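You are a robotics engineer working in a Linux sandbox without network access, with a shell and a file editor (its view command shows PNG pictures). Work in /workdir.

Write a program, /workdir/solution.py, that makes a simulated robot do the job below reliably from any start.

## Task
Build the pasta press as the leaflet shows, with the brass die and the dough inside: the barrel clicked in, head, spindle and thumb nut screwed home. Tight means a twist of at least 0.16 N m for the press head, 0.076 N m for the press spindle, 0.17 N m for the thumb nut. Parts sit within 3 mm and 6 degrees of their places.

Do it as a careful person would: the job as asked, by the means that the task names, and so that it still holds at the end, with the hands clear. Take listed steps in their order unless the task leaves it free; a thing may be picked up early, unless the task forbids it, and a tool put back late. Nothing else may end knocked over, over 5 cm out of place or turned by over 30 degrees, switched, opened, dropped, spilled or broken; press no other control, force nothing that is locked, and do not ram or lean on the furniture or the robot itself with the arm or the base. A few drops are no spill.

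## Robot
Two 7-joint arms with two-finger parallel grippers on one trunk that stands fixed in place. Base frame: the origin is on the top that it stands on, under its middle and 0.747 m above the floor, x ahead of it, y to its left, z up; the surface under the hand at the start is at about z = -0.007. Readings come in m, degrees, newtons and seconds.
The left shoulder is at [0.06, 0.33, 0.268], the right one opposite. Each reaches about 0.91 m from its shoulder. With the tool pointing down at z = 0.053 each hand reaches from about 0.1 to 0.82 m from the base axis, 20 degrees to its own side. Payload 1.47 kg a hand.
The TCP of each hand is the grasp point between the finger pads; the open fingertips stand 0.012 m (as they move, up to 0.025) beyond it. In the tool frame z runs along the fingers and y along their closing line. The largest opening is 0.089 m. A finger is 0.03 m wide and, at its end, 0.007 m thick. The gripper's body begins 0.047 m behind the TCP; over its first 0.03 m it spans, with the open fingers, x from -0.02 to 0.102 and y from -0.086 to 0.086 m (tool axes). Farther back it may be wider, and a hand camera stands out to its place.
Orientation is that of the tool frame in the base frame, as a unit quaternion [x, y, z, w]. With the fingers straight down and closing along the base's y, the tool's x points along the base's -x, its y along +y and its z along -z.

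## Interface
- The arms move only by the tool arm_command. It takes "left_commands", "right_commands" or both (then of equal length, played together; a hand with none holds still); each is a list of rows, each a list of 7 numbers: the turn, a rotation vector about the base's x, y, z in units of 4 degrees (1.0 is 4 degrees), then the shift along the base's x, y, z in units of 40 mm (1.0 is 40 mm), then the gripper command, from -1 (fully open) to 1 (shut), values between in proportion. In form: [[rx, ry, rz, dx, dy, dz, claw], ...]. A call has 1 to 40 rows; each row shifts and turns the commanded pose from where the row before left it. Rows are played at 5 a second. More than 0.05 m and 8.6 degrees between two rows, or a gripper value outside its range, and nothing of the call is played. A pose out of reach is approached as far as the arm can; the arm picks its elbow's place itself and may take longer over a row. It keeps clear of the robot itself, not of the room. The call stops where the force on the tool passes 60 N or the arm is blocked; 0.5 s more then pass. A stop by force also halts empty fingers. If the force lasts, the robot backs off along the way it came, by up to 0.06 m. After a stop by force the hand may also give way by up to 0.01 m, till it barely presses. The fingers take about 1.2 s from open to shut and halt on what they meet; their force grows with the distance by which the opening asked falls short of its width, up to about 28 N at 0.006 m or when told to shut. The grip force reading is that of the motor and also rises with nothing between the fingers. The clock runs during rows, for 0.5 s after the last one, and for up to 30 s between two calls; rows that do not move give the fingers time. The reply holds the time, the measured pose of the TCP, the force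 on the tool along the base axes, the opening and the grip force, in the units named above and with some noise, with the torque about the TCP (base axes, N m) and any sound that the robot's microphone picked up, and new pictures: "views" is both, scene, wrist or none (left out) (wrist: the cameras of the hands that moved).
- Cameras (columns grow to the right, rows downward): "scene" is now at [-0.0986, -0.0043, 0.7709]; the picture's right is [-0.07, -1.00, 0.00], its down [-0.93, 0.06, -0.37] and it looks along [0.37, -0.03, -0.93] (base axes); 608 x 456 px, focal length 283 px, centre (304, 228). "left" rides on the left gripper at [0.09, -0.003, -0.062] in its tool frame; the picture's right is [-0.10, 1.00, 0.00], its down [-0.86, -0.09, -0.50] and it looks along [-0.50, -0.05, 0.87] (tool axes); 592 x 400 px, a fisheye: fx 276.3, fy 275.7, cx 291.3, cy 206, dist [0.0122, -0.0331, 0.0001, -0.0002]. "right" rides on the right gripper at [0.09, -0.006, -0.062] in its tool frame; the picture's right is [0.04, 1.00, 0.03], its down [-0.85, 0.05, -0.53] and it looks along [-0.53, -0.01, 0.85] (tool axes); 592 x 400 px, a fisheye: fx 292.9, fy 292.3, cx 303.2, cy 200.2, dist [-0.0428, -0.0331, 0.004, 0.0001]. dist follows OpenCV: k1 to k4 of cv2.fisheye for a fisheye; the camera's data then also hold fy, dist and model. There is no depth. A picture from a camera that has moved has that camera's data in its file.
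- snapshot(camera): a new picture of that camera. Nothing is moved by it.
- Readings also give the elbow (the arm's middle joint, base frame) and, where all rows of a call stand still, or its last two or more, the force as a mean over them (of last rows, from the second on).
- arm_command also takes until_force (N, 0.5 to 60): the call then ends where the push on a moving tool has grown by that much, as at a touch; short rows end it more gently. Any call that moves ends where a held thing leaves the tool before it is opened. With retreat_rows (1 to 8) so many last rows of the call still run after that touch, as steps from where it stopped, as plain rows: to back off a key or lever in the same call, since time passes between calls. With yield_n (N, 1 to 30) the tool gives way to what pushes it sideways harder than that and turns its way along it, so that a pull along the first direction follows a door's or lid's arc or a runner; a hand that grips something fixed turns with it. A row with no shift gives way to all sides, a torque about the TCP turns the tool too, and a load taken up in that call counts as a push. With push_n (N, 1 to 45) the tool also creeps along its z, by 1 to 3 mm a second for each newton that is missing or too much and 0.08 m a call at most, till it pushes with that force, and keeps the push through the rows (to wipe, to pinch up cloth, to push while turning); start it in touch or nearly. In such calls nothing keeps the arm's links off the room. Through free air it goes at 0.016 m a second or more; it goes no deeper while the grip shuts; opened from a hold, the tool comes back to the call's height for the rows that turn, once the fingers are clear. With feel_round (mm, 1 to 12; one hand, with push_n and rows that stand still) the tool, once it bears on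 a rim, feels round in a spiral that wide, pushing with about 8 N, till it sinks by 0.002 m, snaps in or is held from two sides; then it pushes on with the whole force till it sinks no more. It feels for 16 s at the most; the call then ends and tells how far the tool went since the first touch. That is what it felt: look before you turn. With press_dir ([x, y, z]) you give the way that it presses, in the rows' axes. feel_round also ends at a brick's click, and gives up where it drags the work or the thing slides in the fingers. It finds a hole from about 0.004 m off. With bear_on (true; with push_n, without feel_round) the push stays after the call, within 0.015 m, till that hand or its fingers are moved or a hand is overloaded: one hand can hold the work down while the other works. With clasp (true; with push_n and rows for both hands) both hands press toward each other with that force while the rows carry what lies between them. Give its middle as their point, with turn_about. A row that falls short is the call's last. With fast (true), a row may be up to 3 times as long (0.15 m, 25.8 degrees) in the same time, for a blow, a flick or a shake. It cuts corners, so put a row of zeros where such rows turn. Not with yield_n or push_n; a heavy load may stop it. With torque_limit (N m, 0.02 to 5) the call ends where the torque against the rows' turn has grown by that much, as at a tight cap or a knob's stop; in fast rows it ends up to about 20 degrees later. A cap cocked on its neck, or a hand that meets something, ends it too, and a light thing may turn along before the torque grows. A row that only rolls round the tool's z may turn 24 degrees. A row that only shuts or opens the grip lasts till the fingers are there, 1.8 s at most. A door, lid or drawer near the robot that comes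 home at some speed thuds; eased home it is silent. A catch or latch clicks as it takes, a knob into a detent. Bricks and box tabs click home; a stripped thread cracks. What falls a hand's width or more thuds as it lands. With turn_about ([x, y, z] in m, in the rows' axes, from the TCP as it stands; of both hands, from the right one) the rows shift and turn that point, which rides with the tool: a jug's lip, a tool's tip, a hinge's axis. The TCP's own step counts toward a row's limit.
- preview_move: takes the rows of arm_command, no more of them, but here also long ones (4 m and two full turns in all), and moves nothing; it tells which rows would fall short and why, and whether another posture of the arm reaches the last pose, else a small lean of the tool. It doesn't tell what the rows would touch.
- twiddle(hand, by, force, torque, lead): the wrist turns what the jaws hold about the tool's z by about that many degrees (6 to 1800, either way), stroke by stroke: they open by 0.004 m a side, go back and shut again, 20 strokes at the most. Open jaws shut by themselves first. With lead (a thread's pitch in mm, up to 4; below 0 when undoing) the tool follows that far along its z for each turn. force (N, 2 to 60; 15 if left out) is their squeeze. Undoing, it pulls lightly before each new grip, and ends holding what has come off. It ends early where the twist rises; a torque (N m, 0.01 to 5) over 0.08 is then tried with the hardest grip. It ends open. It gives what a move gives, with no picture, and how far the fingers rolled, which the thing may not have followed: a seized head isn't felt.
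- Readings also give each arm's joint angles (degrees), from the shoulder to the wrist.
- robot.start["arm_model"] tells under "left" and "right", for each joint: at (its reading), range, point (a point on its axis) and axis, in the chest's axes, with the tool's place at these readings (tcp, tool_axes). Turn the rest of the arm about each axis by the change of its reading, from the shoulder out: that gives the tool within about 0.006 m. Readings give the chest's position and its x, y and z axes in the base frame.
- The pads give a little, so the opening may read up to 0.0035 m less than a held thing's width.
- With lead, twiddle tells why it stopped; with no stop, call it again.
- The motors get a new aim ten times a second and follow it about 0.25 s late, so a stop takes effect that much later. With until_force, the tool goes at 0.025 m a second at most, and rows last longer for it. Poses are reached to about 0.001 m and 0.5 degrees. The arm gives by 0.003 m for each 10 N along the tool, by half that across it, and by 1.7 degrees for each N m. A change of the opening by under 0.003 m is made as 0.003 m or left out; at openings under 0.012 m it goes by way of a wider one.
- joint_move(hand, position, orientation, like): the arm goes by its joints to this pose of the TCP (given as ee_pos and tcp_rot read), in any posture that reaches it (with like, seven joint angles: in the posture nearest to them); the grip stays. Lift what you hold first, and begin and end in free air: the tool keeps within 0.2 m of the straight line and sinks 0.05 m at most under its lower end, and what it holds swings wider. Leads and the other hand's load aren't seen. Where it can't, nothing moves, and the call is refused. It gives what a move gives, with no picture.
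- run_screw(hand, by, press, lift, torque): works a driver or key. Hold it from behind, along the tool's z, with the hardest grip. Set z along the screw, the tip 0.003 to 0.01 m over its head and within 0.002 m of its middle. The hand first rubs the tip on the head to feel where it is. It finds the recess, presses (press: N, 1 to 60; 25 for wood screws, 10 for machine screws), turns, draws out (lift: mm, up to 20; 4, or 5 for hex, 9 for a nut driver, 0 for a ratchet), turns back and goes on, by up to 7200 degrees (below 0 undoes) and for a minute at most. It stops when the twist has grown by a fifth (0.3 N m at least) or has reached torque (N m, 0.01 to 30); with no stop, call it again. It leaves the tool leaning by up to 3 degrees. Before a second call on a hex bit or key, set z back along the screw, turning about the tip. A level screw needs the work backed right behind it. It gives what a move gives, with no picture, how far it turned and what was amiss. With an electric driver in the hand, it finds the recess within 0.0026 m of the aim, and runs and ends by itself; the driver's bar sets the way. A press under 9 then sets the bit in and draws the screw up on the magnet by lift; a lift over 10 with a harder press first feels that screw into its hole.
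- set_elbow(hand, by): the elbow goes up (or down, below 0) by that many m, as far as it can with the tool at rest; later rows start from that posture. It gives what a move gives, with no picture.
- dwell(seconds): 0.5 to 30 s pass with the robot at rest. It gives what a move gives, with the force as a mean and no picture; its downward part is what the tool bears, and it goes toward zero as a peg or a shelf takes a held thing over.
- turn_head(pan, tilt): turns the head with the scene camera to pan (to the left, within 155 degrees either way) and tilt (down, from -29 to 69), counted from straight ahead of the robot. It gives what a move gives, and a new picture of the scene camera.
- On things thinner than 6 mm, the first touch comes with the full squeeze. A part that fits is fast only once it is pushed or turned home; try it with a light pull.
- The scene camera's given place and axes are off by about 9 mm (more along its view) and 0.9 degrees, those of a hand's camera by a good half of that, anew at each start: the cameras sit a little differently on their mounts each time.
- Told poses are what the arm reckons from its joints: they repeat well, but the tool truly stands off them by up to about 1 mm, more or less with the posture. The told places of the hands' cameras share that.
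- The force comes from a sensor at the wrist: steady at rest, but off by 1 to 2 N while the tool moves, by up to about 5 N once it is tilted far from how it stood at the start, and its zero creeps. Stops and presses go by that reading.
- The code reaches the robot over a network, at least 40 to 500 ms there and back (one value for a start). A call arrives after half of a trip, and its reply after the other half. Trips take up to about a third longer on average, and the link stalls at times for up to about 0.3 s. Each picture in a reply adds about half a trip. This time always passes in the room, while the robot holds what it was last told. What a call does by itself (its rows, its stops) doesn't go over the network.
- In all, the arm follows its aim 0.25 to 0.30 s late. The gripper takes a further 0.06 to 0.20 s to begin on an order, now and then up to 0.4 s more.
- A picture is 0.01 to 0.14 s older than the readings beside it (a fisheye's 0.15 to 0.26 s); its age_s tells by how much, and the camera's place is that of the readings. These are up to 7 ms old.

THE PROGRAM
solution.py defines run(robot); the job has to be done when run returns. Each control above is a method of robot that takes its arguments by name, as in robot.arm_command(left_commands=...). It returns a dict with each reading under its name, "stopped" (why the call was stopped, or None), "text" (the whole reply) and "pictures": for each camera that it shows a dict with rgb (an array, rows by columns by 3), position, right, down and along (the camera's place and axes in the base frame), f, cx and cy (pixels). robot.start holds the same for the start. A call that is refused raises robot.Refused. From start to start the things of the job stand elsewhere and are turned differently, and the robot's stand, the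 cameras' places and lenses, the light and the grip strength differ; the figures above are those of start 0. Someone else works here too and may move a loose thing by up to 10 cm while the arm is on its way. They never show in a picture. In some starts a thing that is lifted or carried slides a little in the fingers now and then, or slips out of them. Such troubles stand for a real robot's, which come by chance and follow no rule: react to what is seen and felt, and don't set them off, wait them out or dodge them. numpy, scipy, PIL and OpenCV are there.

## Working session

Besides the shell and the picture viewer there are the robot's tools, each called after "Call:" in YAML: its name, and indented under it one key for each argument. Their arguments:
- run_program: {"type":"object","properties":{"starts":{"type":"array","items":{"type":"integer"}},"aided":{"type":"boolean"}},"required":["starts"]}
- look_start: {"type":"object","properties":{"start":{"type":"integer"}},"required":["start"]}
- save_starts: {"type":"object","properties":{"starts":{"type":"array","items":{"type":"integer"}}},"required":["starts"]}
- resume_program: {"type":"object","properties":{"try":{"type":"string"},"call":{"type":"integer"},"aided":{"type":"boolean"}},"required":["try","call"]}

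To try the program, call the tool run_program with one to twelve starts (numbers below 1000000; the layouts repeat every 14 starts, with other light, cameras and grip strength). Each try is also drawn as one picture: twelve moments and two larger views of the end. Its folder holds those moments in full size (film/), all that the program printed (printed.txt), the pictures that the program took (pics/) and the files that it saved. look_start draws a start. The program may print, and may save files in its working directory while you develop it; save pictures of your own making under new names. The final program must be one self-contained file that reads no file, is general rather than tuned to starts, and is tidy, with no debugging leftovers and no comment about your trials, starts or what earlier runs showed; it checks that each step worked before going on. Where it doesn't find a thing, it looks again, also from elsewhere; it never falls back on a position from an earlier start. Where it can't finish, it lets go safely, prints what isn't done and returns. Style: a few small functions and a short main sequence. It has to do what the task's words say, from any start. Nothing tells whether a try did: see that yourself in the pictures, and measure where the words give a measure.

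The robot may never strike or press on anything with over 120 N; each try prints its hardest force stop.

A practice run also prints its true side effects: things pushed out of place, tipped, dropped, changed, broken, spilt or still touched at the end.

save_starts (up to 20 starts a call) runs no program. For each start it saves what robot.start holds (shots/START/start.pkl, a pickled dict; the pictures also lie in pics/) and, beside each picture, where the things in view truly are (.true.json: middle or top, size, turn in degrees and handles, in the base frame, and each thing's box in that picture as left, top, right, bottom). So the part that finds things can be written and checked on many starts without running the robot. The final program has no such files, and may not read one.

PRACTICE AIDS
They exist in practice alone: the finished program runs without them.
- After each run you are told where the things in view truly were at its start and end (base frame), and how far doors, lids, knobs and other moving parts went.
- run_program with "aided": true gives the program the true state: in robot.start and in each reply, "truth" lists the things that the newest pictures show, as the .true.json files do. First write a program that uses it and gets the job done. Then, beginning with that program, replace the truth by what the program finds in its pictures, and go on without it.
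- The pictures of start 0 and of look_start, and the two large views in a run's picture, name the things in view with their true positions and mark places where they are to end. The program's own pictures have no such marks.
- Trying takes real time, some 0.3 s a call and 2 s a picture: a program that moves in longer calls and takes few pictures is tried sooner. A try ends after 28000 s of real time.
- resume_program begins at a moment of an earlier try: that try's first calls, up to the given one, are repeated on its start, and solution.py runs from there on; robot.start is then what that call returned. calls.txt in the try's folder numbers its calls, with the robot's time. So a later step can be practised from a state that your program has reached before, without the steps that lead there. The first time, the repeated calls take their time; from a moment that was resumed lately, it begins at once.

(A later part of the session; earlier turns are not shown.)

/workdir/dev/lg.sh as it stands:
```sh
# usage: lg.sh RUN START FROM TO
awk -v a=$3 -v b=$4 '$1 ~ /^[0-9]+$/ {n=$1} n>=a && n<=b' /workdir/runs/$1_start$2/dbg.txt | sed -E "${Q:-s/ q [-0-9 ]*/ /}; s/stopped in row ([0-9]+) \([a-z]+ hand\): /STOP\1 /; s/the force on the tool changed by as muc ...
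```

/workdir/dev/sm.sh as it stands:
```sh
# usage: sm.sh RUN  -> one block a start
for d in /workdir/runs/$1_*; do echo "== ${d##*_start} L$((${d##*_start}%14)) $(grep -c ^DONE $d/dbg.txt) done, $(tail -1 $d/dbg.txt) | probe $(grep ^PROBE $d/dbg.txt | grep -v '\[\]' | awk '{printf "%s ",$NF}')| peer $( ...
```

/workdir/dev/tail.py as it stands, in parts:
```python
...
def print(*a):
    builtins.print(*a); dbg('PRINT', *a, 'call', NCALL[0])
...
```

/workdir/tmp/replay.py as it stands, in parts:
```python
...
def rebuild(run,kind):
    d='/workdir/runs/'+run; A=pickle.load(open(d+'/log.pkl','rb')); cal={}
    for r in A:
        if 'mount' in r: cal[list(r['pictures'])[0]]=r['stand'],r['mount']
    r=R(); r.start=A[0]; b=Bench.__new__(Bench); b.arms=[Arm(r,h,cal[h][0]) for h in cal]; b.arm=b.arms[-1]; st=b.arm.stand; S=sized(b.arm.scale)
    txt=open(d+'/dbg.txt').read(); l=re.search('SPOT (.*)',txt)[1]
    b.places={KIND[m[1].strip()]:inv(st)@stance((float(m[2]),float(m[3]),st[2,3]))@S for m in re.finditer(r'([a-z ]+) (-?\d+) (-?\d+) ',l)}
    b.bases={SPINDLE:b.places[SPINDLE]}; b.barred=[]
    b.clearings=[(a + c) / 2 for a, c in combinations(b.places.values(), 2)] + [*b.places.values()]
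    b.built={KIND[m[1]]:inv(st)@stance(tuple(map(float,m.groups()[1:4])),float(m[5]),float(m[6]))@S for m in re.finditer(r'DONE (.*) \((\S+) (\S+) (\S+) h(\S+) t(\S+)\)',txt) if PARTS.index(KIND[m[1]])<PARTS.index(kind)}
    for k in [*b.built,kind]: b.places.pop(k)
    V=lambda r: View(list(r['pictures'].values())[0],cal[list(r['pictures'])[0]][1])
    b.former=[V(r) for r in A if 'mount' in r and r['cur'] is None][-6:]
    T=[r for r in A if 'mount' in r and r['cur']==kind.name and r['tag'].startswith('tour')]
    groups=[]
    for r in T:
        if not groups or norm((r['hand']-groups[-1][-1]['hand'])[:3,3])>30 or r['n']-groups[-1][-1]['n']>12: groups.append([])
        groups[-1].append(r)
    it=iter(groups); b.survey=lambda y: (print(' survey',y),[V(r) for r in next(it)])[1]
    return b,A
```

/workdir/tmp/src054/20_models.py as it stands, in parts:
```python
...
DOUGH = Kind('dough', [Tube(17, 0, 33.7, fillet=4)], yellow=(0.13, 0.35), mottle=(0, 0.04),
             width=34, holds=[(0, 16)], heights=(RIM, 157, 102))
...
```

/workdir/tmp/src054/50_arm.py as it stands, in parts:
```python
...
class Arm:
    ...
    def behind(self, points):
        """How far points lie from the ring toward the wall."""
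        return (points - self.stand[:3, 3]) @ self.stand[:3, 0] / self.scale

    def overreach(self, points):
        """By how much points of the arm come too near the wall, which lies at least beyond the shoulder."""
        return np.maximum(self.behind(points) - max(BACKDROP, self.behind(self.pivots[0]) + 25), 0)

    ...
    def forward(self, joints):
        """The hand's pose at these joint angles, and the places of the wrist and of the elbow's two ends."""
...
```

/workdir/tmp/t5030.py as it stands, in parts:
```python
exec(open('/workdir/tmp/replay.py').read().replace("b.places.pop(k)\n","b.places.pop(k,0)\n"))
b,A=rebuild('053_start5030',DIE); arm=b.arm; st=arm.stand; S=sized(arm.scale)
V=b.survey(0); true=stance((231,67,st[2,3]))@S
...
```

Call:
run_program:
  starts: [5030,5027,5029,5031,5033,5035,5036,5038,5044,5046]
  aided: true

```text
start 5030: the program ran to its end; ended at 1845 s after 750 calls; force stops 0; side effects: none; picture: runs/054_start5030/film.png
truly, at the start (base frame, m): brass die middle [0.231, 0.067, -0.002], turned -105.0 degrees; pasta dough middle [0.312, 0.098, 0.006], turned -121.0 degrees; press piston middle [0.187, 0.231, -0.001], turned -68.0 degrees; press crank middle [0.075, -0.216, 0.011], turned -62.0 degrees; press barrel middle [0.118, 0.014, 0.03], turned -71.0 degrees; press head middle [0.17, -0.175, 0.003], turned -120.0 degrees; press spindle middle [0.263, -0.205, 0.041], turned -119.0 degrees; thumb nut middle [0.078, -0.135, -0.003], turned -117.0 degrees; pasta press leaflet middle [0.445, -0.149, 0.126], turned -97.0 degrees; spindle block middle [0.263, -0.205, 0.005], turned -119.0 degrees; dowel middle [0.3, 0.411, 0.011], turned -4.0 degrees; steel die middle [0.1, 0.108, -0.002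], turned -74.0 degrees; dowel middle [0.256, 0.414, 0.011], turned -4.0 degrees; dowel middle [0.212, 0.417, 0.011], turned -4.0 degrees
truly, at the end (base frame, m): press piston middle [0.203, -0.029, 0.127], turned -100.0 degrees; press crank middle [0.17, -0.04, 0.226], turned -161.0 degrees; press barrel middle [0.203, -0.029, 0.106], turned -94.0 degrees; press head middle [0.203, -0.029, 0.146], turned 140.0 degrees; press spindle middle [0.203, -0.029, 0.182], turned -159.0 degrees; thumb nut middle [0.203, -0.029, 0.223], turned -72.0 degrees; dowel middle [0.3, 0.411, 0.011], turned -4.0 degrees; dowel middle [0.256, 0.414, 0.011], turned -4.0 degrees; dowel middle [0.212, 0.417, 0.011], turned -4.0 degrees; dowel rest middle [0.235, 0.415, 0.0], turned -94.0 degrees; dowel middle [0.168, 0.42, 0.011], turned -4.0 degrees; pasta press leaflet middle [0.445, -0.149, 0.126], turned -97.0 degrees; rack knob middle [0.181, 0.574, 0.008], turned -94.0 degrees
dough: it is not where it was
The pasta press is built.

start 5027: the program ran to its end; ended at 1687 s after 662 calls; force stops 0; side effects: none; picture: runs/054_start5027/film.png
truly, at the start (base frame, m): brass die middle [0.426, 0.126, -0.001], turned 68.0 degrees; pasta dough middle [0.296, 0.342, 0.008], turned 45.0 degrees; press piston middle [0.431, 0.247, 0.001], turned 20.0 degrees; press crank middle [0.71, 0.399, 0.013], turned 25.0 degrees; press barrel middle [0.404, 0.327, 0.032], turned 70.0 degrees; press head middle [0.638, 0.262, 0.005], turned 68.0 degrees; press spindle middle [0.6, 0.458, 0.044], turned 17.0 degrees; thumb nut middle [0.511, 0.496, -0.001], turned 38.0 degrees; pasta press leaflet middle [0.379, 0.604, 0.121], turned 42.0 degrees; spindle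 block middle [0.6, 0.458, 0.007], turned 17.0 degrees; steel die middle [0.48, 0.18, -0.001], turned 63.0 degrees; rack head middle [0.226, -0.149, 0.003], turned 133.0 degrees
truly, at the end (base frame, m): press crank middle [0.533, 0.333, 0.233], turned -28.0 degrees; press barrel middle [0.501, 0.35, 0.11], turned 42.0 degrees; press head middle [0.501, 0.35, 0.15], turned -97.0 degrees; press spindle middle [0.501, 0.35, 0.188], turned 63.0 degrees; thumb nut middle [0.501, 0.35, 0.23], turned 49.0 degrees; rack head middle [0.226, -0.149, 0.003], turned 133.0 degrees; spindle block middle [0.6, 0.457, 0.007], turned 17.0 degrees; pasta press leaflet middle [0.379, 0.604, 0.121], turned 42.0 degrees; steel die middle [0.48, 0.18, -0.001], turned 63.0 degrees
brass die: it is not where it was
The pasta press is built.

start 5029: the program ran to its end; ended at 1866 s after 688 calls; force stops 0; side effects: none; picture: runs/054_start5029/film.png
truly, at the start (base frame, m): brass die middle [0.112, 0.221, 0.008], turned -66.0 degrees; pasta dough middle [0.348, 0.178, 0.017], turned -124.0 degrees; press piston middle [0.188, 0.217, 0.01], turned -115.0 degrees; press crank middle [0.049, -0.202, 0.022], turned -73.0 degrees; press barrel middle [0.213, 0.089, 0.042], turned -38.0 degrees; press head middle [0.144, -0.17, 0.014], turned -82.0 degrees; press spindle middle [0.253, -0.141, 0.055], turned -105.0 degrees; thumb nut middle [0.225, -0.271, 0.007], turned -66.0 degrees; pasta press leaflet middle [0.431, -0.152, 0.125], turned -88.0 degrees; dowel middle [0.29, 0.421, 0.023], turned 177.0 degrees; dowel middle [0.242, 0.424, 0.023], turned 177.0 degrees; dowel middle [0.193, 0.426, 0.023], turned 177.0 degrees; dowel rest middle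 [0.216, 0.425, 0.011], turned -93.0 degrees; mill paddle middle [0.233, -0.457, 0.045], turned -63.0 degrees; dowel middle [0.141, 0.429, 0.023], turned -3.0 degrees; spindle block middle [0.253, -0.141, 0.016], turned -105.0 degrees
truly, at the end (base frame, m): press piston middle [0.187, -0.019, 0.147], turned -146.0 degrees; press crank middle [0.19, -0.057, 0.254], turned -86.0 degrees; press barrel middle [0.187, -0.019, 0.124], turned -93.0 degrees; press head middle [0.187, -0.019, 0.167], turned -24.0 degrees; press spindle middle [0.187, -0.019, 0.206], turned -176.0 degrees; thumb nut middle [0.187, -0.019, 0.251], turned 60.0 degrees; dowel middle [0.29, 0.421, 0.023], turned 177.0 degrees; dowel middle [0.242, 0.424, 0.023], turned 177.0 degrees; dowel middle [0.193, 0.426, 0.023], turned 177.0 degrees; dowel rest middle [0.216, 0.425, 0.011], turned -93.0 degrees; dowel middle [0.141, 0.429, 0.023], turned -3.0 degrees; spindle block middle [0.253, -0.141, 0.016], turned -105.0 degrees; pasta press leaflet middle [0.431, -0.152, 0.125], turned -88.0 degrees; steel die middle [0.084, 0.117, 0.008], turned -73.0 degrees; rack knob middle [0.159, 0.583, 0.019], turned -93.0 degrees
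The pasta press is built.

start 5031: the program ran to its end; ended at 3730 s after 1750 calls; force stops 0; side effects: pp nut on the floor; picture: runs/054_start5031/film.png
truly, at the start (base frame, m): brass die middle [0.465, 0.124, -0.001], turned 56.0 degrees; pasta dough middle [0.229, 0.347, 0.008], turned 25.0 degrees; press piston middle [0.334, 0.263, 0.001], turned 33.0 degrees; press crank middle [0.624, 0.312, 0.014], turned 82.0 degrees; press barrel middle [0.369, 0.428, 0.035], turned 64.0 degrees; press head middle [0.593, 0.473, 0.005], turned 47.0 degrees; press spindle middle [0.556, 0.563, 0.048], turned 40.0 degrees; thumb nut middle [0.64, 0.589, -0.002], turned 52.0 degrees; pasta press leaflet middle [0.294, 0.642, 0.127], turned 47.0 degrees; spindle block middle [0.556, 0.563, 0.007], turned 40.0 degrees; steel die middle [0.486, 0.223, -0.001], turned 68.0 degrees
truly, at the end (base frame, m): press barrel middle [0.492, 0.392, 0.121], turned 49.0 degrees; steel die middle [0.486, 0.223, -0.001], turned 68.0 degrees; rack head middle [0.263, -0.128, 0.003], turned 138.0 degrees
dough: it slipped out of the fingers
dough: no hand gets there
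piston: it is not where it was
thumb nut: it slipped out of the fingers
thumb nut: it slipped out of the fingers
thumb nut: it is not where it was
thumb nut: it is not where it was
thumb nut: it is not where it was
thumb nut: it is not where it was
thumb nut: it is not where it was
thumb nut: no hand gets there
thumb nut: it is not where it was
Stopped, as the thumb nut could not be fitted. Not fitted: thumb nut

start 5033: the program ran to its end; ended at 2250 s after 837 calls; force stops 1, the hardest at 62 N; side effects: none; picture: runs/054_start5033/film.png
truly, at the start (base frame, m): brass die middle [0.064, 0.191, 0.006], turned -107.0 degrees; pasta dough middle [0.304, 0.184, 0.015], turned -104.0 degrees; press piston middle [0.182, 0.203, 0.008], turned -74.0 degrees; press crank middle [0.012, -0.116, 0.021], turned -76.0 degrees; press barrel middle [0.224, 0.068, 0.042], turned -79.0 degrees; press head middle [0.152, -0.168, 0.012], turned -85.0 degrees; press spindle middle [0.291, -0.196, 0.055], turned -84.0 degrees; thumb nut middle [0.212, -0.234, 0.005], turned -94.0 degrees; pasta press leaflet middle [0.481, 0.017, 0.126], turned -92.0 degrees; dowel middle [0.274, 0.423, 0.019], turned -179.0 degrees; dowel middle [0.23, 0.422, 0.019], turned -179.0 degrees; spindle block middle [0.291, -0.196, 0.014], turned -84.0 degrees; dowel middle [0.183, 0.421, 0.019], turned 1.0 degrees; dowel rest middle [0.206, 0.422, 0.008], turned -89.0 degrees; dowel middle [0.14, 0.421, 0.019], turned -179.0 degrees
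truly, at the end (base frame, m): press crank middle [0.237, 0.001, 0.263], turned 38.0 degrees; press barrel middle [0.206, -0.023, 0.128], turned 94.0 degrees; press head middle [0.206, -0.023, 0.173], turned -118.0 degrees; press spindle middle [0.206, -0.023, 0.213], turned 41.0 degrees; thumb nut middle [0.206, -0.023, 0.26], turned 126.0 degrees; dowel middle [0.274, 0.423, 0.019], turned -179.0 degrees; dowel middle [0.23, 0.422, 0.019], turned -179.0 degrees; dowel middle [0.183, 0.421, 0.019], turned 1.0 degrees; dowel rest middle [0.206, 0.422, 0.008], turned -89.0 degrees; dowel middle [0.14, 0.421, 0.019], turned -179.0 degrees; pasta press leaflet middle [0.481, 0.017, 0.126], turned -92.0 degrees; steel die middle [0.095, 0.105, 0.006], turned -69.0 degrees; spindle block middle [0.291, -0.196, 0.014], turned -84.0 degrees
head: it is not where it was
crank: it has to be set down and taken anew
The pasta press is built.

start 5035: the program ran to its end; ended at 1617 s after 686 calls; force stops 0; side effects: none; picture: runs/054_start5035/film.png
truly, at the start (base frame, m): brass die middle [0.06, 0.193, 0.005], turned -76.0 degrees; pasta dough middle [0.227, 0.108, 0.014], turned -94.0 degrees; press piston middle [0.167, 0.13, 0.007], turned -127.0 degrees; press crank middle [0.117, -0.186, 0.02], turned -92.0 degrees; press barrel middle [0.101, 0.028, 0.04], turned -78.0 degrees; press head middle [0.092, -0.071, 0.011], turned -77.0 degrees; press spindle middle [0.256, -0.161, 0.053], turned -64.0 degrees; thumb nut middle [0.171, -0.273, 0.004], turned -81.0 degrees; pasta press leaflet middle [0.454, -0.008, 0.139], turned -86.0 degrees; spindle block middle [0.256, -0.161, 0.013], turned -64.0 degrees; dowel middle [0.281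, 0.433, 0.018], turned 180.0 degrees; dowel middle [0.236, 0.433, 0.018], turned 180.0 degrees; dowel middle [0.192, 0.433, 0.018], turned 180.0 degrees; dowel rest middle [0.213, 0.433, 0.007], turned -90.0 degrees
truly, at the end (base frame, m): press piston middle [0.206, -0.012, 0.148], turned 173.0 degrees; press crank middle [0.203, -0.05, 0.257], turned -95.0 degrees; press barrel middle [0.206, -0.012, 0.125], turned -90.0 degrees; press head middle [0.206, -0.012, 0.168], turned -37.0 degrees; press spindle middle [0.206, -0.012, 0.208], turned 86.0 degrees; thumb nut middle [0.206, -0.012, 0.254], turned -119.0 degrees; dowel middle [0.281, 0.433, 0.018], turned 180.0 degrees; dowel middle [0.236, 0.433, 0.018], turned 180.0 degrees; dowel middle [0.192, 0.433, 0.018], turned 180.0 degrees; dowel rest middle [0.213, 0.433, 0.007], turned -90.0 degrees; dowel middle [0.147, 0.433, 0.018], turned 180.0 degrees; pasta press leaflet middle [0.454, -0.008, 0.139], turned -86.0 degrees; spindle block middle [0.256, -0.161, 0.013], turned -64.0 degrees; steel die middle [0.097, 0.119, 0.005], turned -70.0 degrees
The pasta press is built.

start 5036: the program ran to its end; ended at 1726 s after 610 calls; force stops 0; side effects: none; picture: runs/054_start5036/film.png
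truly, at the start (base frame, m): brass die middle [0.494, 0.088, 0.001], turned 40.0 degrees; pasta dough middle [0.348, 0.266, 0.011], turned 32.0 degrees; press piston middle [0.427, 0.154, 0.003], turned 15.0 degrees; press crank middle [0.757, 0.372, 0.017], turned 44.0 degrees; press barrel middle [0.425, 0.308, 0.038], turned 55.0 degrees; press head middle [0.626, 0.29, 0.007], turned 6.0 degrees; press spindle middle [0.629, 0.437, 0.052], turned 73.0 degrees; thumb nut middle [0.666, 0.517, 0.0], turned 14.0 degrees; pasta press leaflet middle [0.394, 0.597, 0.12], turned 62.0 degrees; spindle block middle [0.629, 0.437, 0.01], turned 73.0 degrees; rack head middle [0.262, -0.148, 0.005], turned 134.0 degrees
truly, at the end (base frame, m): press crank middle [0.53, 0.396, 0.267], turned 83.0 degrees; press barrel middle [0.526, 0.356, 0.127], turned -136.0 degrees; press head middle [0.526, 0.356, 0.173], turned 65.0 degrees; press spindle middle [0.526, 0.356, 0.215], turned 175.0 degrees; thumb nut middle [0.526, 0.356, 0.264], turned 104.0 degrees; rack head middle [0.262, -0.148, 0.005], turned 134.0 degrees; spindle block middle [0.629, 0.437, 0.01], turned 73.0 degrees; pasta press leaflet middle [0.394, 0.597, 0.12], turned 62.0 degrees; steel die middle [0.508, 0.187, 0.001], turned 64.0 degrees; rack knob middle [0.136, -0.104, 0.011], turned 44.0 degrees
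The pasta press is built.

start 5038: the program ran to its end; ended at 1769 s after 680 calls; force stops 0; side effects: none; picture: runs/054_start5038/film.png
truly, at the start (base frame, m): brass die middle [0.397, 0.121, 0.0], turned 34.0 degrees; pasta dough middle [0.317, 0.375, 0.009], turned 63.0 degrees; press piston middle [0.348, 0.309, 0.002], turned 27.0 degrees; press crank middle [0.636, 0.44, 0.015], turned 22.0 degrees; press barrel middle [0.51, 0.279, 0.036], turned 68.0 degrees; press head middle [0.554, 0.487, 0.006], turned 30.0 degrees; press spindle middle [0.515, 0.562, 0.048], turned 48.0 degrees; thumb nut middle [0.467, 0.52, -0.001], turned 53.0 degrees; pasta press leaflet middle [0.344, 0.629, 0.128], turned 41.0 degrees; spindle block middle [0.515, 0.562, 0.008], turned 48.0 degrees; steel die middle [0.438, 0.218, 0.0], turned 67.0 degrees; rack head middle [0.208, -0.129, 0.003], turned 137.0 degrees
truly, at the end (base frame, m): press crank middle [0.483, 0.372, 0.253], turned -23.0 degrees; press barrel middle [0.447, 0.387, 0.12], turned 47.0 degrees; press head middle [0.447, 0.387, 0.164], turned -164.0 degrees; press spindle middle [0.447, 0.387, 0.204], turned 69.0 degrees; thumb nut middle [0.447, 0.387, 0.25], turned -120.0 degrees; rack head middle [0.208, -0.129, 0.003], turned 137.0 degrees; pasta press leaflet middle [0.344, 0.629, 0.128], turned 41.0 degrees; spindle block middle [0.515, 0.562, 0.008], turned 48.0 degrees; steel die middle [0.438, 0.218, 0.0], turned 67.0 degrees
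crank: it slipped out of the fingers
The pasta press is built.

start 5044: the program ran to its end; ended at 2158 s after 889 calls; force stops 0; side effects: none; picture: runs/054_start5044/film.png
truly, at the start (base frame, m): brass die middle [0.231, 0.067, -0.002], turned -105.0 degrees; pasta dough middle [0.312, 0.098, 0.006], turned -121.0 degrees; press piston middle [0.187, 0.231, -0.001], turned -68.0 degrees; press crank middle [0.075, -0.216, 0.011], turned -62.0 degrees; press barrel middle [0.118, 0.014, 0.03], turned -71.0 degrees; press head middle [0.17, -0.175, 0.003], turned -120.0 degrees; press spindle middle [0.263, -0.205, 0.041], turned -119.0 degrees; thumb nut middle [0.078, -0.135, -0.003], turned -117.0 degrees; pasta press leaflet middle [0.445, -0.149, 0.126], turned -97.0 degrees; spindle block middle [0.263, -0.205, 0.005], turned -119.0 degrees; dowel middle [0.3, 0.411, 0.011], turned -4.0 degrees; dowel middle [0.256, 0.414, 0.011], turned -4.0 degrees; steel die middle [0.1, 0.108, -0.002], turned -74.0 degrees; dowel middle [0.212, 0.417, 0.011], turned -4.0 degrees
truly, at the end (base frame, m): press piston middle [0.202, -0.029, 0.127], turned -99.0 degrees; press crank middle [0.21, -0.063, 0.226], turned -78.0 degrees; press barrel middle [0.203, -0.029, 0.106], turned -94.0 degrees; press head middle [0.203, -0.029, 0.146], turned 136.0 degrees; press spindle middle [0.203, -0.029, 0.182], turned -166.0 degrees; thumb nut middle [0.203, -0.029, 0.223], turned 166.0 degrees; dowel middle [0.3, 0.411, 0.011], turned -4.0 degrees; dowel middle [0.256, 0.414, 0.011], turned -4.0 degrees; dowel middle [0.212, 0.417, 0.011], turned -4.0 degrees; dowel rest middle [0.235, 0.415, 0.0], turned -94.0 degrees; dowel middle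 [0.168, 0.42, 0.011], turned -4.0 degrees; pasta press leaflet middle [0.445, -0.149, 0.126], turned -97.0 degrees; rack knob middle [0.181, 0.574, 0.008], turned -94.0 degrees; spindle block middle [0.262, -0.205, 0.005], turned -119.0 degrees
brass die: it slipped out of the fingers
brass die: it slipped out of the fingers
brass die: it slipped out of the fingers
The pasta press is built.

start 5046: the program ran to its end; ended at 1681 s after 623 calls; force stops 0; side effects: none; picture: runs/054_start5046/film.png
truly, at the start (base frame, m): brass die middle [0.037, -0.125, -0.001], turned -64.0 degrees; pasta dough middle [0.227, -0.145, 0.008], turned -83.0 degrees; press piston middle [0.124, -0.107, 0.001], turned -115.0 degrees; press crank middle [0.105, -0.57, 0.014], turned -64.0 degrees; press barrel middle [0.169, -0.229, 0.035], turned -57.0 degrees; press head middle [0.164, -0.456, 0.005], turned -107.0 degrees; press spindle middle [0.258, -0.459, 0.048], turned -103.0 degrees; thumb nut middle [0.283, -0.559, -0.002], turned -79.0 degrees; sieve disk middle [0.178, -0.81, 0.002], turned -84.0 degrees; mill paddle middle [0.316, -0.78, 0.037], turned -54.0 degrees; cross bar middle [0.082, -0.982, 0.0], turned 6.0 degrees; pasta press leaflet middle [0.466, -0.331, 0.12], turned -94.0 degrees; dowel middle [0.222, 0.095, 0.013], turned 6.0 degrees; blue crock middle [0.279, -0.99, 0.038], turned -84.0 degrees; spindle block middle [0.258, -0.459, 0.007], turned -103.0 degrees
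truly, at the end (base frame, m): pasta dough middle [0.196, -0.357, 0.114], turned -144.0 degrees; press piston middle [0.196, -0.355, 0.144], turned 153.0 degrees; press crank middle [0.218, -0.388, 0.255], turned -56.0 degrees; press barrel middle [0.196, -0.355, 0.12], turned -83.0 degrees; press head middle [0.196, -0.355, 0.164], turned -99.0 degrees; press spindle middle [0.196, -0.355, 0.205], turned 126.0 degrees; thumb nut middle [0.196, -0.355, 0.251], turned -117.0 degrees; drying rack leaflet middle [0.4, 0.413, 0.12], turned -84.0 degrees; dowel middle [0.222, 0.095, 0.013], turned 6.0 degrees; spindle block middle [0.258, -0.459, 0.007], turned -103.0 degrees; rack knob middle [0.07, 0.234, 0.01], turned -84.0 degrees; pasta press leaflet middle [0.466, -0.331, 0.12], turned -94.0 degrees; dowel middle [0.174, 0.09, 0.013], turned 6.0 degrees; steel die middle [0.073, -0.239, -0.001], turned -64.0 degrees
dough: it is not where it was
The pasta press is built.
```

```bash
cd /workdir; sh dev/sm.sh 054 | cut -c1-200; grep -n "IDENT\|PRINT\|held thumb\|held dough" runs/054_start5031/dbg.txt | cut -c1-170
```

```text
== 5027 L1 8 done, real 2398 cpu 276 | probe 0.6 0.3 0.2 -0.2 -0.2 -0.4 | peer -0.02 0.32 0.16 -0.01 | 0.45 0.65 | rubs 1
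PRINT brass die: it is not where it was call 152
PRINT The pasta press is built. call 661
== 5029 L3 8 done, real 2429 cpu 240 | probe 0.2 -0.3 22.0 0.3 0.5 0.3 | peer 0.05 0.44 0.16 0.02 | 0.44 0.47 | rubs 2
PRINT The pasta press is built. call 686
== 5030 L4 8 done, real 2420 cpu 294 | probe 12.2 -0.5 18.2 1.0 1.1 1.2 | peer 0.05 0.43 0.19 0.04 | 0.50 0.55 | rubs 3
PRINT dough: it is not where it was call 253
   held crank (82.3 -231.8 21.2 h-62.3 t3.5) TRUE 67 -203 z25..67 yaw -61 tilt 0 SLID [ 2.5 -0.6 -3.3] [-0.9 -3.3  0. ] call 616
PRINT The pasta press is built. call 749
== 5031 L5 7 done, real 4411 cpu 1169 | probe -0.9 -0.3 19.7 -0.1 -0.2 | peer 0.01 0.37 0.17 0.03 | 0.47 0.62 | rubs 0
PRINT dough: it slipped out of the fingers call 197
202 travel/rise/move l t414 (315.5 287.3 319.8 h-26.0 t13.9) F -0.08 -0.05 0.63 w88.8 0.0 the left forearm leant on something, up to 7 N
PRINT rub dough (290.4 261.8 23.0 h-79.0 t0.3) by [-20.  -34.6] call 262
267 travel/rise/swing l t560 (271.7 228.9 74.9 h-78.6 t-0.5) F -0.2 -0.1 0.6 w88.8 0.1 like -37 -79 54 161 52 90 -101  the left forearm leant on something, up to 39 N sto
269 travel/rise/move l t562 (276.2 221.2 76.4 h-79.0 t1.6) F 0.2 -0.4 0.0 w88.8 0.0 the left forearm leant on something, up to 65 N stops so far: 2 stopped in row 2 (left
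PRINT dough: no hand gets there call 295
PRINT piston: it is not where it was call 363
   held head (492.9 392.5 181.6 h-101.8 t-0.6) TRUE 492 393 z180..210 yaw 168 tilt 1 SLID [ 0.5 -0.1 -4.4] [-0.4 -0.   0. ] call 486
PRINT thumb nut: it slipped out of the fingers call 707
780 skim/hop/move l t1776 (594.1 472.3 291.3 h67.4 t-3.9) F 0.61 -0.2 0.67 w0.0 9.9 heard: thud stops so far: 2 stopped in row 6 (left hand): the held thing left the tool
PRINT thumb nut: it slipped out of the fingers call 780
781 let_go/grip/rest l t1777 (594.1 472.3 291.2 h67.4 t-3.9) F 0.83 -0.19 0.43 w13.9 0.1 heard: thud, thud stops so far: 2
PRINT thumb nut: it is not where it was call 906
PRINT thumb nut: it is not where it was call 1058
PRINT thumb nut: it is not where it was call 1210
PRINT thumb nut: it is not where it was call 1338
PRINT thumb nut: it is not where it was call 1480
PRINT thumb nut: no hand gets there call 1593
PRINT thumb nut: it is not where it was call 1746
PRINT Stopped, as the thumb nut could not be fitted. Not fitted: thumb nut call 1748
== 5033 L7 8 done, real 3362 cpu 938 | probe -0.1 0.5 25.7 0.2 -0.1 0.1 | peer -0.02 0.41 0.18 0.03 | 0.45 0.57 | rubs 2
   held barrel (205.7 -23.8 166.3 h-95.8 t1.1) TRUE 206 -24 z165..255 yaw 84 tilt 1 SLID [-0.2 -0.2 -0.9] [-0.1  0.6 -7.1] call 188
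PRINT head: it is not where it was call 377
PRINT crank: it has to be set down and taken anew call 631
   held thumb nut (206.7 -22.7 279.6 h31.0 t1.4) TRUE 206 -23 z279..296 yaw -60 tilt 2 SLID [ 3.3  0.1 -4.2] [0.  1.4 0. ] call 764
PRINT The pasta press is built. call 836
== 5035 L9 8 done, real 2182 cpu 213 | probe -0.5 -0.8 23.2 0.1 0.4 0.4 | peer 0.01 0.41 0.16 0.02 | 0.45 0.53 | rubs 1
PRINT The pasta press is built. call 685
== 5036 L10 8 done, real 2326 cpu 211 | probe -1.0 0.6 28.8 0.4 0.6 0.6 | peer 0.01 0.40 0.16 -0.00 | 0.46 0.58 | rubs 2
164 let_go/grip/rest l t388 (527.4 353.8 177.2 h-6.0 t-0.3) F 0.27 0.42 0.04 w52.7 0.0 heard: thud
PRINT The pasta press is built. call 609
== 5038 L12 8 done, real 2791 cpu 747 | probe -0.6 -0.1 18.3 0.5 0.5 0.8 | peer 0.03 0.41 0.20 0.04 | 0.45 0.52 | rubs 1
PRINT crank: it slipped out of the fingers call 483
PRINT The pasta press is built. call 679
== 5044 L4 8 done, real 3095 cpu 571 | probe 8.7 0.1 11.4 -0.1 -0.3 -0.2 | peer 0.05 0.39 0.20 0.06 | 0.51 0.47 | rubs 2
213 skim/hop/swing l t426 (226.4 40.8 183.8 h37.0 t0.2) F -0.3 -0.3 0.0 w0.0 18.8 heard: thud stopped (left hand): the held thing left the tool; the commanded pose is now
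PRINT brass die: it slipped out of the fingers call 213
PRINT brass die: it slipped out of the fingers call 281
PRINT brass die: it slipped out of the fingers call 362
   held crank (86.1 -233.0 23.3 h-62.4 t2.9) TRUE 68 -202 z25..67 yaw -62 tilt 0 SLID [ 0.7 -1.3 -2.9] [-1.8 -2.3 -0.5] call 750
   held crank (216.5 -96.8 242.5 h-78.7 t6.0) TRUE 209 -63 z244..292 yaw -79 tilt 4 SLID [ 2.3  0.  -5.1] [ 0.3 -5.8  0.5] call 759
PRINT The pasta press is built. call 888
== 5046 L6 8 done, real 2237 cpu 215 | probe 0.4 -0.5 9.6 0.1 0.3 0.7 | peer 0.10 0.51 0.21 0.04 | 0.49 0.61 | rubs 1
PRINT dough: it is not where it was call 160
PRINT The pasta press is built. call 622
181:   held dough (238.0 343.0 26.0 h137.9 t-0.1) TRUE 238 343 z25..61 yaw 25 tilt 0
184:PRINT dough: it slipped out of the fingers call 197
228:IDENT dough 0.82 (288.5 269.6 9.3 h104.5 t92.6) TRUE 292 253 z-13..29 yaw 10 tilt 93
238:PRINT rub dough (290.4 261.8 23.0 h-79.0 t0.3) by [-20.  -34.6] call 262
265:IDENT dough 0.84 (271.0 235.3 9.3 h103.9 t92.4) TRUE 274 219 z-13..29 yaw 10 tilt 93
267:PRINT dough: no hand gets there call 295
292:   held dough (278.5 196.7 44.2 h103.5 t92.5) TRUE 281 180 z22..64 yaw 10 tilt 92
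308:   held dough (491.9 392.4 186.0 h108.1 t-0.5) TRUE 491 395 z184..221 yaw -152 tilt 2
340:PRINT piston: it is not where it was call 363
386:IDENT piston 0.85 (373.9 323.9 -8.6 h137.9 t0.0) TRUE 374 324 z-9..11 yaw 32 tilt 0
679:PRINT thumb nut: it slipped out of the fingers call 707
719:IDENT thumb nut 0.82 (644.2 597.3 -8.5 h137.9 t0.0) TRUE 644 598 z-9..6 yaw 84 tilt 0
737:   held thumb nut (640.2 593.9 26.5 h137.9 t-0.1) TRUE 640 594 z26..41 yaw 84 tilt 0
745:PRINT thumb nut: it slipped out of the fingers call 780
801:IDENT thumb nut 0.26 (473.9 486.6 4.6 h-102.2 t89.1) TRUE -172 -802 z-752..-720 yaw 43 tilt 90
835:IDENT thumb nut 0.59 (489.5 316.5 16.6 h137.8 t83.3) TRUE -172 -802 z-752..-720 yaw 43 tilt 90
851:PRINT thumb nut: it is not where it was call 906
910:IDENT thumb nut 0.28 (398.2 403.1 7.1 h-42.1 t180.0) TRUE -172 -802 z-752..-720 yaw 43 tilt 90
930:IDENT thumb nut 0.27 (474.1 486.9 4.6 h-102.9 t87.6) TRUE -172 -802 z-752..-720 yaw 43 tilt 90
962:IDENT thumb nut 0.58 (489.0 316.0 16.6 h137.8 t83.6) TRUE -172 -802 z-752..-720 yaw 43 tilt 90
978:PRINT thumb nut: it is not where it was call 1058
1036:IDENT thumb nut 0.27 (406.0 398.8 16.6 h47.6 t93.8) TRUE -172 -802 z-752..-720 yaw 43 tilt 90
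1055:IDENT thumb nut 0.26 (474.1 484.3 7.1 h-42.1 t180.0) TRUE -172 -802 z-752..-720 yaw 43 tilt 90
1089:IDENT thumb nut 0.58 (488.0 315.0 16.6 h137.8 t83.0) TRUE -172 -802 z-752..-720 yaw 43 tilt 90
1105:PRINT thumb nut: it is not where it was call 1210
1162:IDENT thumb nut 0.25 (474.7 486.6 4.6 h-102.3 t88.0) TRUE -172 -802 z-752..-720 yaw 43 tilt 90
1197:IDENT thumb nut 0.60 (488.3 315.6 16.6 h137.8 t83.7) TRUE -172 -802 z-752..-720 yaw 43 tilt 90
1213:PRINT thumb nut: it is not where it was call 1338
1269:IDENT thumb nut 0.24 (473.3 484.2 4.6 h97.4 t96.3) TRUE -172 -802 z-752..-720 yaw 43 tilt 90
1303:IDENT thumb nut 0.43 (391.9 420.3 16.6 h-40.7 t83.7) TRUE -172 -802 z-752..-720 yaw 43 tilt 90
1316:IDENT thumb nut 0.58 (489.1 316.1 16.6 h137.8 t82.9) TRUE -172 -802 z-752..-720 yaw 43 tilt 90
1332:PRINT thumb nut: it is not where it was call 1480
1390:IDENT thumb nut 0.24 (473.2 484.2 4.6 h108.2 t90.1) TRUE -172 -802 z-752..-720 yaw 43 tilt 90
1422:IDENT thumb nut 0.55 (495.4 325.2 4.6 h137.9 t83.5) TRUE -172 -802 z-752..-720 yaw 43 tilt 90
1425:PRINT thumb nut: no hand gets there call 1593
1484:IDENT thumb nut 0.28 (398.7 402.7 7.1 h-42.1 t180.0) TRUE -172 -802 z-752..-720 yaw 43 tilt 90
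1503:IDENT thumb nut 0.25 (473.7 483.0 7.1 h-42.1 t180.0) TRUE -172 -802 z-752..-720 yaw 43 tilt 90
1537:IDENT thumb nut 0.58 (489.6 316.7 16.6 h137.8 t83.2) TRUE -172 -802 z-752..-720 yaw 43 tilt 90
1553:PRINT thumb nut: it is not where it was call 1746
1557:PRINT Stopped, as the thumb nut could not be fitted. Not fitted: thumb nut call 1748
```

```bash
cd /workdir && Q='s/zzz//' W=330 sh dev/lg.sh 054 5031 192 204;  Q='s/zzz//' W=330 sh dev/lg.sh 054 5031 254 302 | cut -c1-300
```

```text
192 grip/rest l t397 (225.9 347.7 8.8 h-21.9 t16.3) F 0.31 -0.31 0.59 w32.7 1.7 q -30 -26 40 174 17 43 -32 
193 grip/rest l t398 (225.9 347.7 8.8 h-22.0 t16.3) F 0.32 -0.31 0.56 w32.7 1.9 q -30 -26 40 174 17 43 -32 
194 fetch/move l t400 (235.3 344.1 43.8 h-22.0 t16.3) F 0.44 -0.17 0.03 w32.7 1.5 q -28 -34 37 171 17 54 -33 
   held dough (238.0 343.0 26.0 h137.9 t-0.1) TRUE 238 343 z25..61 yaw 25 tilt 0
196 hop/move l t404 (235.4 344.2 58.4 h-22.0 t16.3) F 0.04 -0.28 0.15 w32.7 2.0 q -28 -38 36 170 17 59 -34 
197 hop/swing l t406 (304.8 289.2 63.6 h-26.0 t13.9) F 0.1 -0.4 0.4 w31.7 0.0 q -4 -17 14 158 5 53 -20  stopped (left hand): the held thing left the tool
PRINT dough: it slipped out of the fingers call 197
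198 grip/rest l t407 (304.7 289.2 63.7 h-26.0 t13.9) F 0.13 -0.28 0.21 w45.5 0.1 q -4 -17 14 158 5 53 -20 
199 let_go/move l t409 (315.6 287.7 108.0 h-26.0 t13.9) F 0.19 -0.25 0.5 w45.5 0.1 q -4 -21 13 152 5 62 -20 
200 grip/rest l t411 (315.5 287.7 107.9 h-26.0 t13.9) F 0.27 -0.27 0.25 w88.8 0.0 q -4 -21 13 152 5 62 -20 
202 rise/move l t414 (315.5 287.3 319.8 h-26.0 t13.9) F -0.08 -0.05 0.63 w88.8 0.0 q -3 -29 9 123 3 99 -21  the left forearm leant on something, up to 7 N
203 travel/swing l t417 (636.9 355.4 360.0 h-148.8 t-3.2) F -0.3 -0.1 -0.5 w88.8 0.1 q -10 25 10 57 -1 97 -150 
204 travel/swing l t419 (492.4 392.6 320.4 h-141.7 t0.1) F 0.1 -0.1 0.0 w88.8 0.0 q -15 -8 6 106 0 81 -150 
255 rise/move l t534 (290.2 253.5 319.9 h-120.1 t0.0) F -0.07 -0.11 0.26 w49.5 0.2 q -41 -60 30 133 26 101 -139 
256 travel/swing l t535 (290.2 262.1 319.7 h-79.1 t-0.2) F 0.1 -0.3 0.0 w49.5 0.1 q -49 -63 31 132 29 104 -104 
258 grip/rest l t537 (290.1 262.2 319.6 h-79.1 t-0.2) F 0.14 -0.25 -0.11 w16.8 0.0 q -49 -63 31 132 29 104 -104 
259 lower/move l t540 (289.7 263.0 130.7 h-79.1 t0.0) F 0.35 -0.19 -0.27 w16.8 0.0 q -41 -71 52 161 48 83 -106 
260 lower/move l t541 (289.6 261.4 129.5 h-79.1 t-0.2) F 0.08 -0.1 -0.03 w16.8 0.1 q -41 -71 52 161 49 83 -106 
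261 creep/feel l t546 (290.2 261.5 33.7 h-79.6 t0.3) F 0.22 -0.14 0.03 w16.8 0.0 q -19 -33 46 172 39 39 -89 
262 draw_out/feel l t548 (290.4 261.8 23.0 h-79.0 t0.3) F 0.2 0.0 0.5 w16.8 0.3 q -17 -28 45 172 37 34 -87  STOP8 force
PRINT rub dough (290.4 261.8 23.0 h-79.0 t0.3) by [-20.  -34.6] call 262
263 draw_out/rub l t553 (270.8 227.5 21.1 h-79.1 t0.2) F 0.37 0.35 2.73 w16.8 0.2 q -6 -29 43 173 37 34 -77 
264 draw_out/move l t555 (270.0 227.0 65.0 h-79.1 t0.3) F -0.04 -0.26 0.27 w16.8 0.0 q -4 -42 37 171 33 49 -76 
265 draw_out/move l t556 (270.8 227.7 65.9 h-79.1 t0.3) F 0.09 -0.3 0.09 w16.8 0.1 q -4 -42 37 171 33 49 -76 
266 grip/rest l t559 (271.4 227.7 65.8 h-79.0 t0.2) F 0.18 -0.18 0.08 w88.8 0.0 q -4 -42 38 171 33 49 -76 
267 rise/swing l t560 (271.7 228.9 74.9 h-78.6 t-0.5) F -0.2 -0.1 0.6 w88.8 0.1 q -7 -45 39 170 35 53 -79 like -37 -79 54 161 52 90 -101  the left forearm leant on something, up to 39 N stops so far: 1 stopped (left hand): the arm was blocked
269 rise/move l t562 (276.2 221.2 76.4 h-79.0 t1.6) F 0.2 -0.4 0.0 w88.8 0.0 q -9 -42 41 168 34 53 -78  the left forearm leant on something, up to 65 N stops so far: 2 STOP2 the arm was blocked (forearm on something outside)
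270 rise/swing l t564 (276.5 221.3 130.1 h-78.8 t1.5) F 0.2 0.0 -0.1 w88.8 0.0 q -35 -71 53 159 49 85 -97  stops so far: 2
272 rise/move l t567 (276.2 221.1 319.5 h-78.7 t1.5) F -0.07 -0.06 0.56 w88.8 0.1 q -42 -63 33 131 30 106 -95  stops so far: 2
273 travel/swing l t570 (272.1 217.6 320.4 h0.2 t20.0) F 0.2 -0.3 0.4 w88.8 0.0 q -34 -39 36 121 20 111 -4  stops so far: 2
275 lower/move l t572 (271.9 217.9 133.9 h-0.1 t20.0) F 0.65 -0.22 -0.04 w88.8 0.0 q -33 -36 50 148 29 80 -5  stops so far: 2
276 creep/feel l t576 (271.8 218.1 83.8 h-0.4 t20.0) F 0.34 -0.25 0.45 w88.8 0.1 q -36 -30 57 152 31 69 -5  stops so far: 2
278 rise/swing l t579 (271.6 218.1 130.6 h-0.4 t19.9) F 0.0 -0.4 0.3 w88.8 0.0 q -19 -29 38 149 22 75 1  stops so far: 2
280 rise/move l t581 (272.1 218.5 319.8 h-0.5 t20.0) F -0.13 -0.4 0.8 w88.8 0.0 q -20 -34 28 122 16 108 3  stops so far: 2
281 travel/swing l t584 (626.4 414.7 388.2 h103.7 t13.0) F -0.2 -0.3 -0.4 w88.8 0.1 q -33 24 29 57 0 97 97  stops so far: 2
282 travel/swing l t587 (272.0 218.1 319.7 h120.1 t0.1) F 0.2 -0.4 0.2 w88.8 0.0 q -47 -69 33 132 33 109 98  stops so far: 2
284 lower/move l t589 (272.0 217.5 134.5 h120.0 t-0.0) F 0.4 -0.4 -0.32 w88.8 0.0 q -38 -81 54 159 54 93 97  stops so far: 2
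285 creep/feel l t592 (271.9 217.1 83.9 h120.0 t-0.0) F 0.24 -0.12 0.16 w88.8 0.0 q -35 -79 65 164 63 86 98  stops so far: 2
287 rise/swing l t595 (272.0 216.7 130.1 h120.0 t0.1) F 0.2 -0.5 0.2 w88.8 0.2 q -35 -77 54 160 52 89 100  stops so far: 2
289 rise/move l t598 (271.8 217.4 319.3 h120.0 t-0.0) F -0.01 -0.19 0.45 w88.8 0.0 q -42 -66 32 132 31 107 102  stops so far: 2
290 rise/move l t599 (272.3 216.8 320.4 h120.0 t-0.0) F 0.09 -0.21 0.0 w88.8 0.0 q -42 -66 33 132 31 107 102  stops so far: 2
291 travel/swing l t605 (272.0 217.6 319.7 h-120.0 t-0.3) F 0.0 -0.3 0.0 w88.8 0.1 q -48 -69 33 131 34 110 -142  stops so far: 2
293 lower/move l t607 (272.1 218.1 134.5 h-120.0 t0.2) F 0.17 -0.45 -0.23 w88.8 0.1 q -39 -83 55 159 55 95 -143  stops so far: 2
294 creep/feel l t611 (272.0 217.8 83.8 h-120.0 t0.2) F 0.17 -0.32 0.1 w88.8 0.0 q -28 -68 60 166 56 74 -135  stops so far: 2
IDENT dough 0.84 (271.0 235.3 9.3 h103.9 t92.4) TRUE 274 219 z-13..29 yaw 10 tilt 93
   TROUBLE in fetch no hand gets there call 295 TRUE 274 219 z-13..29 yaw 10 tilt 93
PRINT dough: no hand gets there call 295
296 grip/rest l t615 (272.1 217.8 83.8 h-120.0 t0.2) F 0.09 -0.36 0.17 w88.8 0.0 q -28 -68 60 166 56 74 -135  stops so far: 2
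297 let_go/move l t616 (271.3 218.0 129.1 h-120.0 t0.3) F 0.01 -0.13 0.34 w88.8 0.0 q -29 -71 52 162 48 82 -135  stops so far: 2
298 grip/rest l t618 (271.2 218.0 129.0 h-120.0 t-0.2) F 0.18 -0.33 -0.02 w50.2 0.0 q -29 -70 51 162 48 82 -135  stops so far: 2
300 rise/move l t623 (271.3 218.2 320.0 h-120.0 t0.3) F -0.04 -0.26 0.31 w50.2 0.0 q -36 -63 31 132 28 104 -133  stops so far: 2
301 travel/swing l t629 (593.4 113.5 371.4 h129.6 t8.3) F -0.4 -0.2 -0.2 w50.2 0.0 q 4 24 21 58 0 96 153  stops so far: 2
302 travel/swing l t631 (282.9 167.2 320.2 h100.0 t-47.9) F 2.3 -0.7 1.4 w50.2 0.0 q 38 -3 17 107 -19 118 152 like 47 -2 8 107 -19 119 152  stops so far: 2
```

View /workdir/runs/054_start5031/film.png

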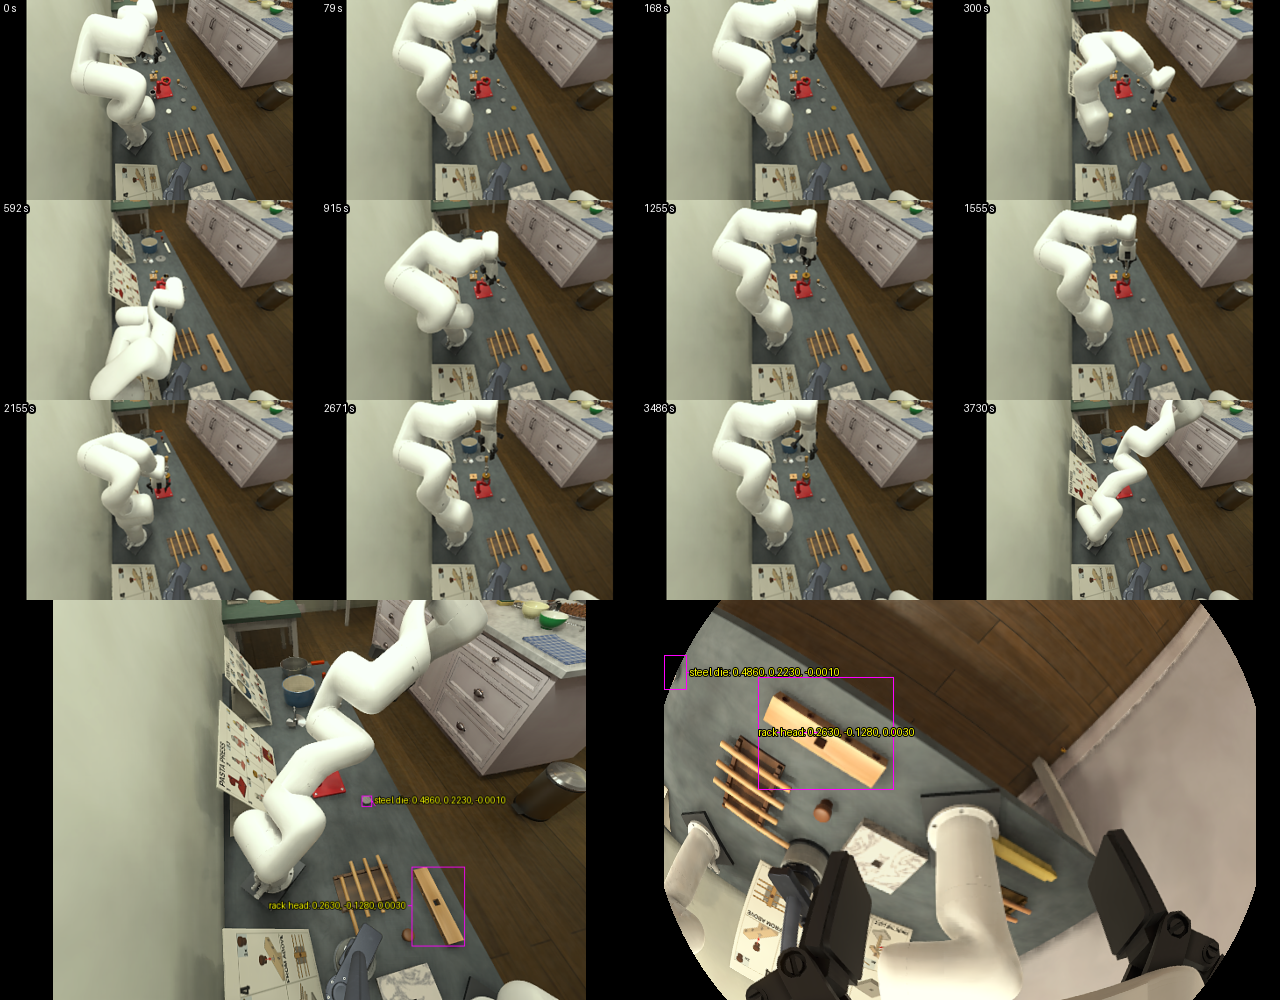

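```bash
cd /workdir && cat > tmp/wall.py <<'E'
exec(open('/workdir/tmp/replay.py').read().replace("b.places.pop(k)\n","b.places.pop(k,0)\n"))
b,A=rebuild('054_start5031',DOUGH); arm=b.arm
def bh(q): return arm.behind(arm.forward(np.array(q,float))[1]).round()
print('shoulder',arm.behind(arm.pivots[0]))
for q in [(-30,-26,40,174,17,43,-32),(-28,-38,36,170,17,59,-34),(-4,-21,13,152,5,62,-20),(-3.5,-30,11,138,4,80,-20),(-3,-29,9,123,3,99,-21),(-19,-33,46,172,39,39,-89),(-6,-29,43,173,37,34,-77),(-4,-42,37,171,33,49,-76),(-7,-45,39,170,35,53,-79),(-9,-42,41,168,34,53,-78),(-35,-71,53,159,49,85,-97),(-28,-68,60,166,56,74,-135),(-29,-71,52,162,48,82,-135),(-20,-34,28,122,16,108,3)]: print(q,bh(q))
E
OMP_NUM_THREADS=1 python tmp/wall.py; grep -l leant runs/0[45]*/dbg.txt | while read f; do echo $f $(grep -o "[a-z]* leant on something, up to [0-9]* N" $f | awk '{printf "%s:%s ",$1,$7}'); done
```

```text
shoulder 279.27566699097036
(-30, -26, 40, 174, 17, 43, -32) [138. 267. 322.]
(-28, -38, 36, 170, 17, 59, -34) [128. 291. 352.]
(-4, -21, 13, 152, 5, 62, -20) [ 63. 302. 358.]
(-3.5, -30, 11, 138, 4, 80, -20) [ 63. 335. 393.]
(-3, -29, 9, 123, 3, 99, -21) [ 63. 333. 393.]
(-19, -33, 46, 172, 39, 39, -89) [109. 304. 336.]
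(-6, -29, 43, 173, 37, 34, -77) [107. 323. 338.]
(-4, -42, 37, 171, 33, 49, -76) [110. 367. 393.]
(-7, -45, 39, 170, 35, 53, -79) [108. 367. 396.]
(-9, -42, 41, 168, 34, 53, -78) [ 96. 353. 381.]
(-35, -71, 53, 159, 49, 85, -97) [ 76. 290. 343.]
(-28, -68, 60, 166, 56, 74, -135) [ 88. 320. 356.]
(-29, -71, 52, 162, 48, 82, -135) [ 89. 319. 369.]
(-20, -34, 28, 122, 16, 108, 3) [ 35. 307. 367.]
runs/044_start200/dbg.txt wrist:5 wrist:5
runs/044_start201/dbg.txt forearm:26 forearm:57 forearm:21 forearm:55 forearm:54 forearm:58 forearm:61 forearm:57 forearm:56 forearm:23
runs/044_start206/dbg.txt forearm:65
runs/054_start5031/dbg.txt forearm:7 forearm:39 forearm:65
```

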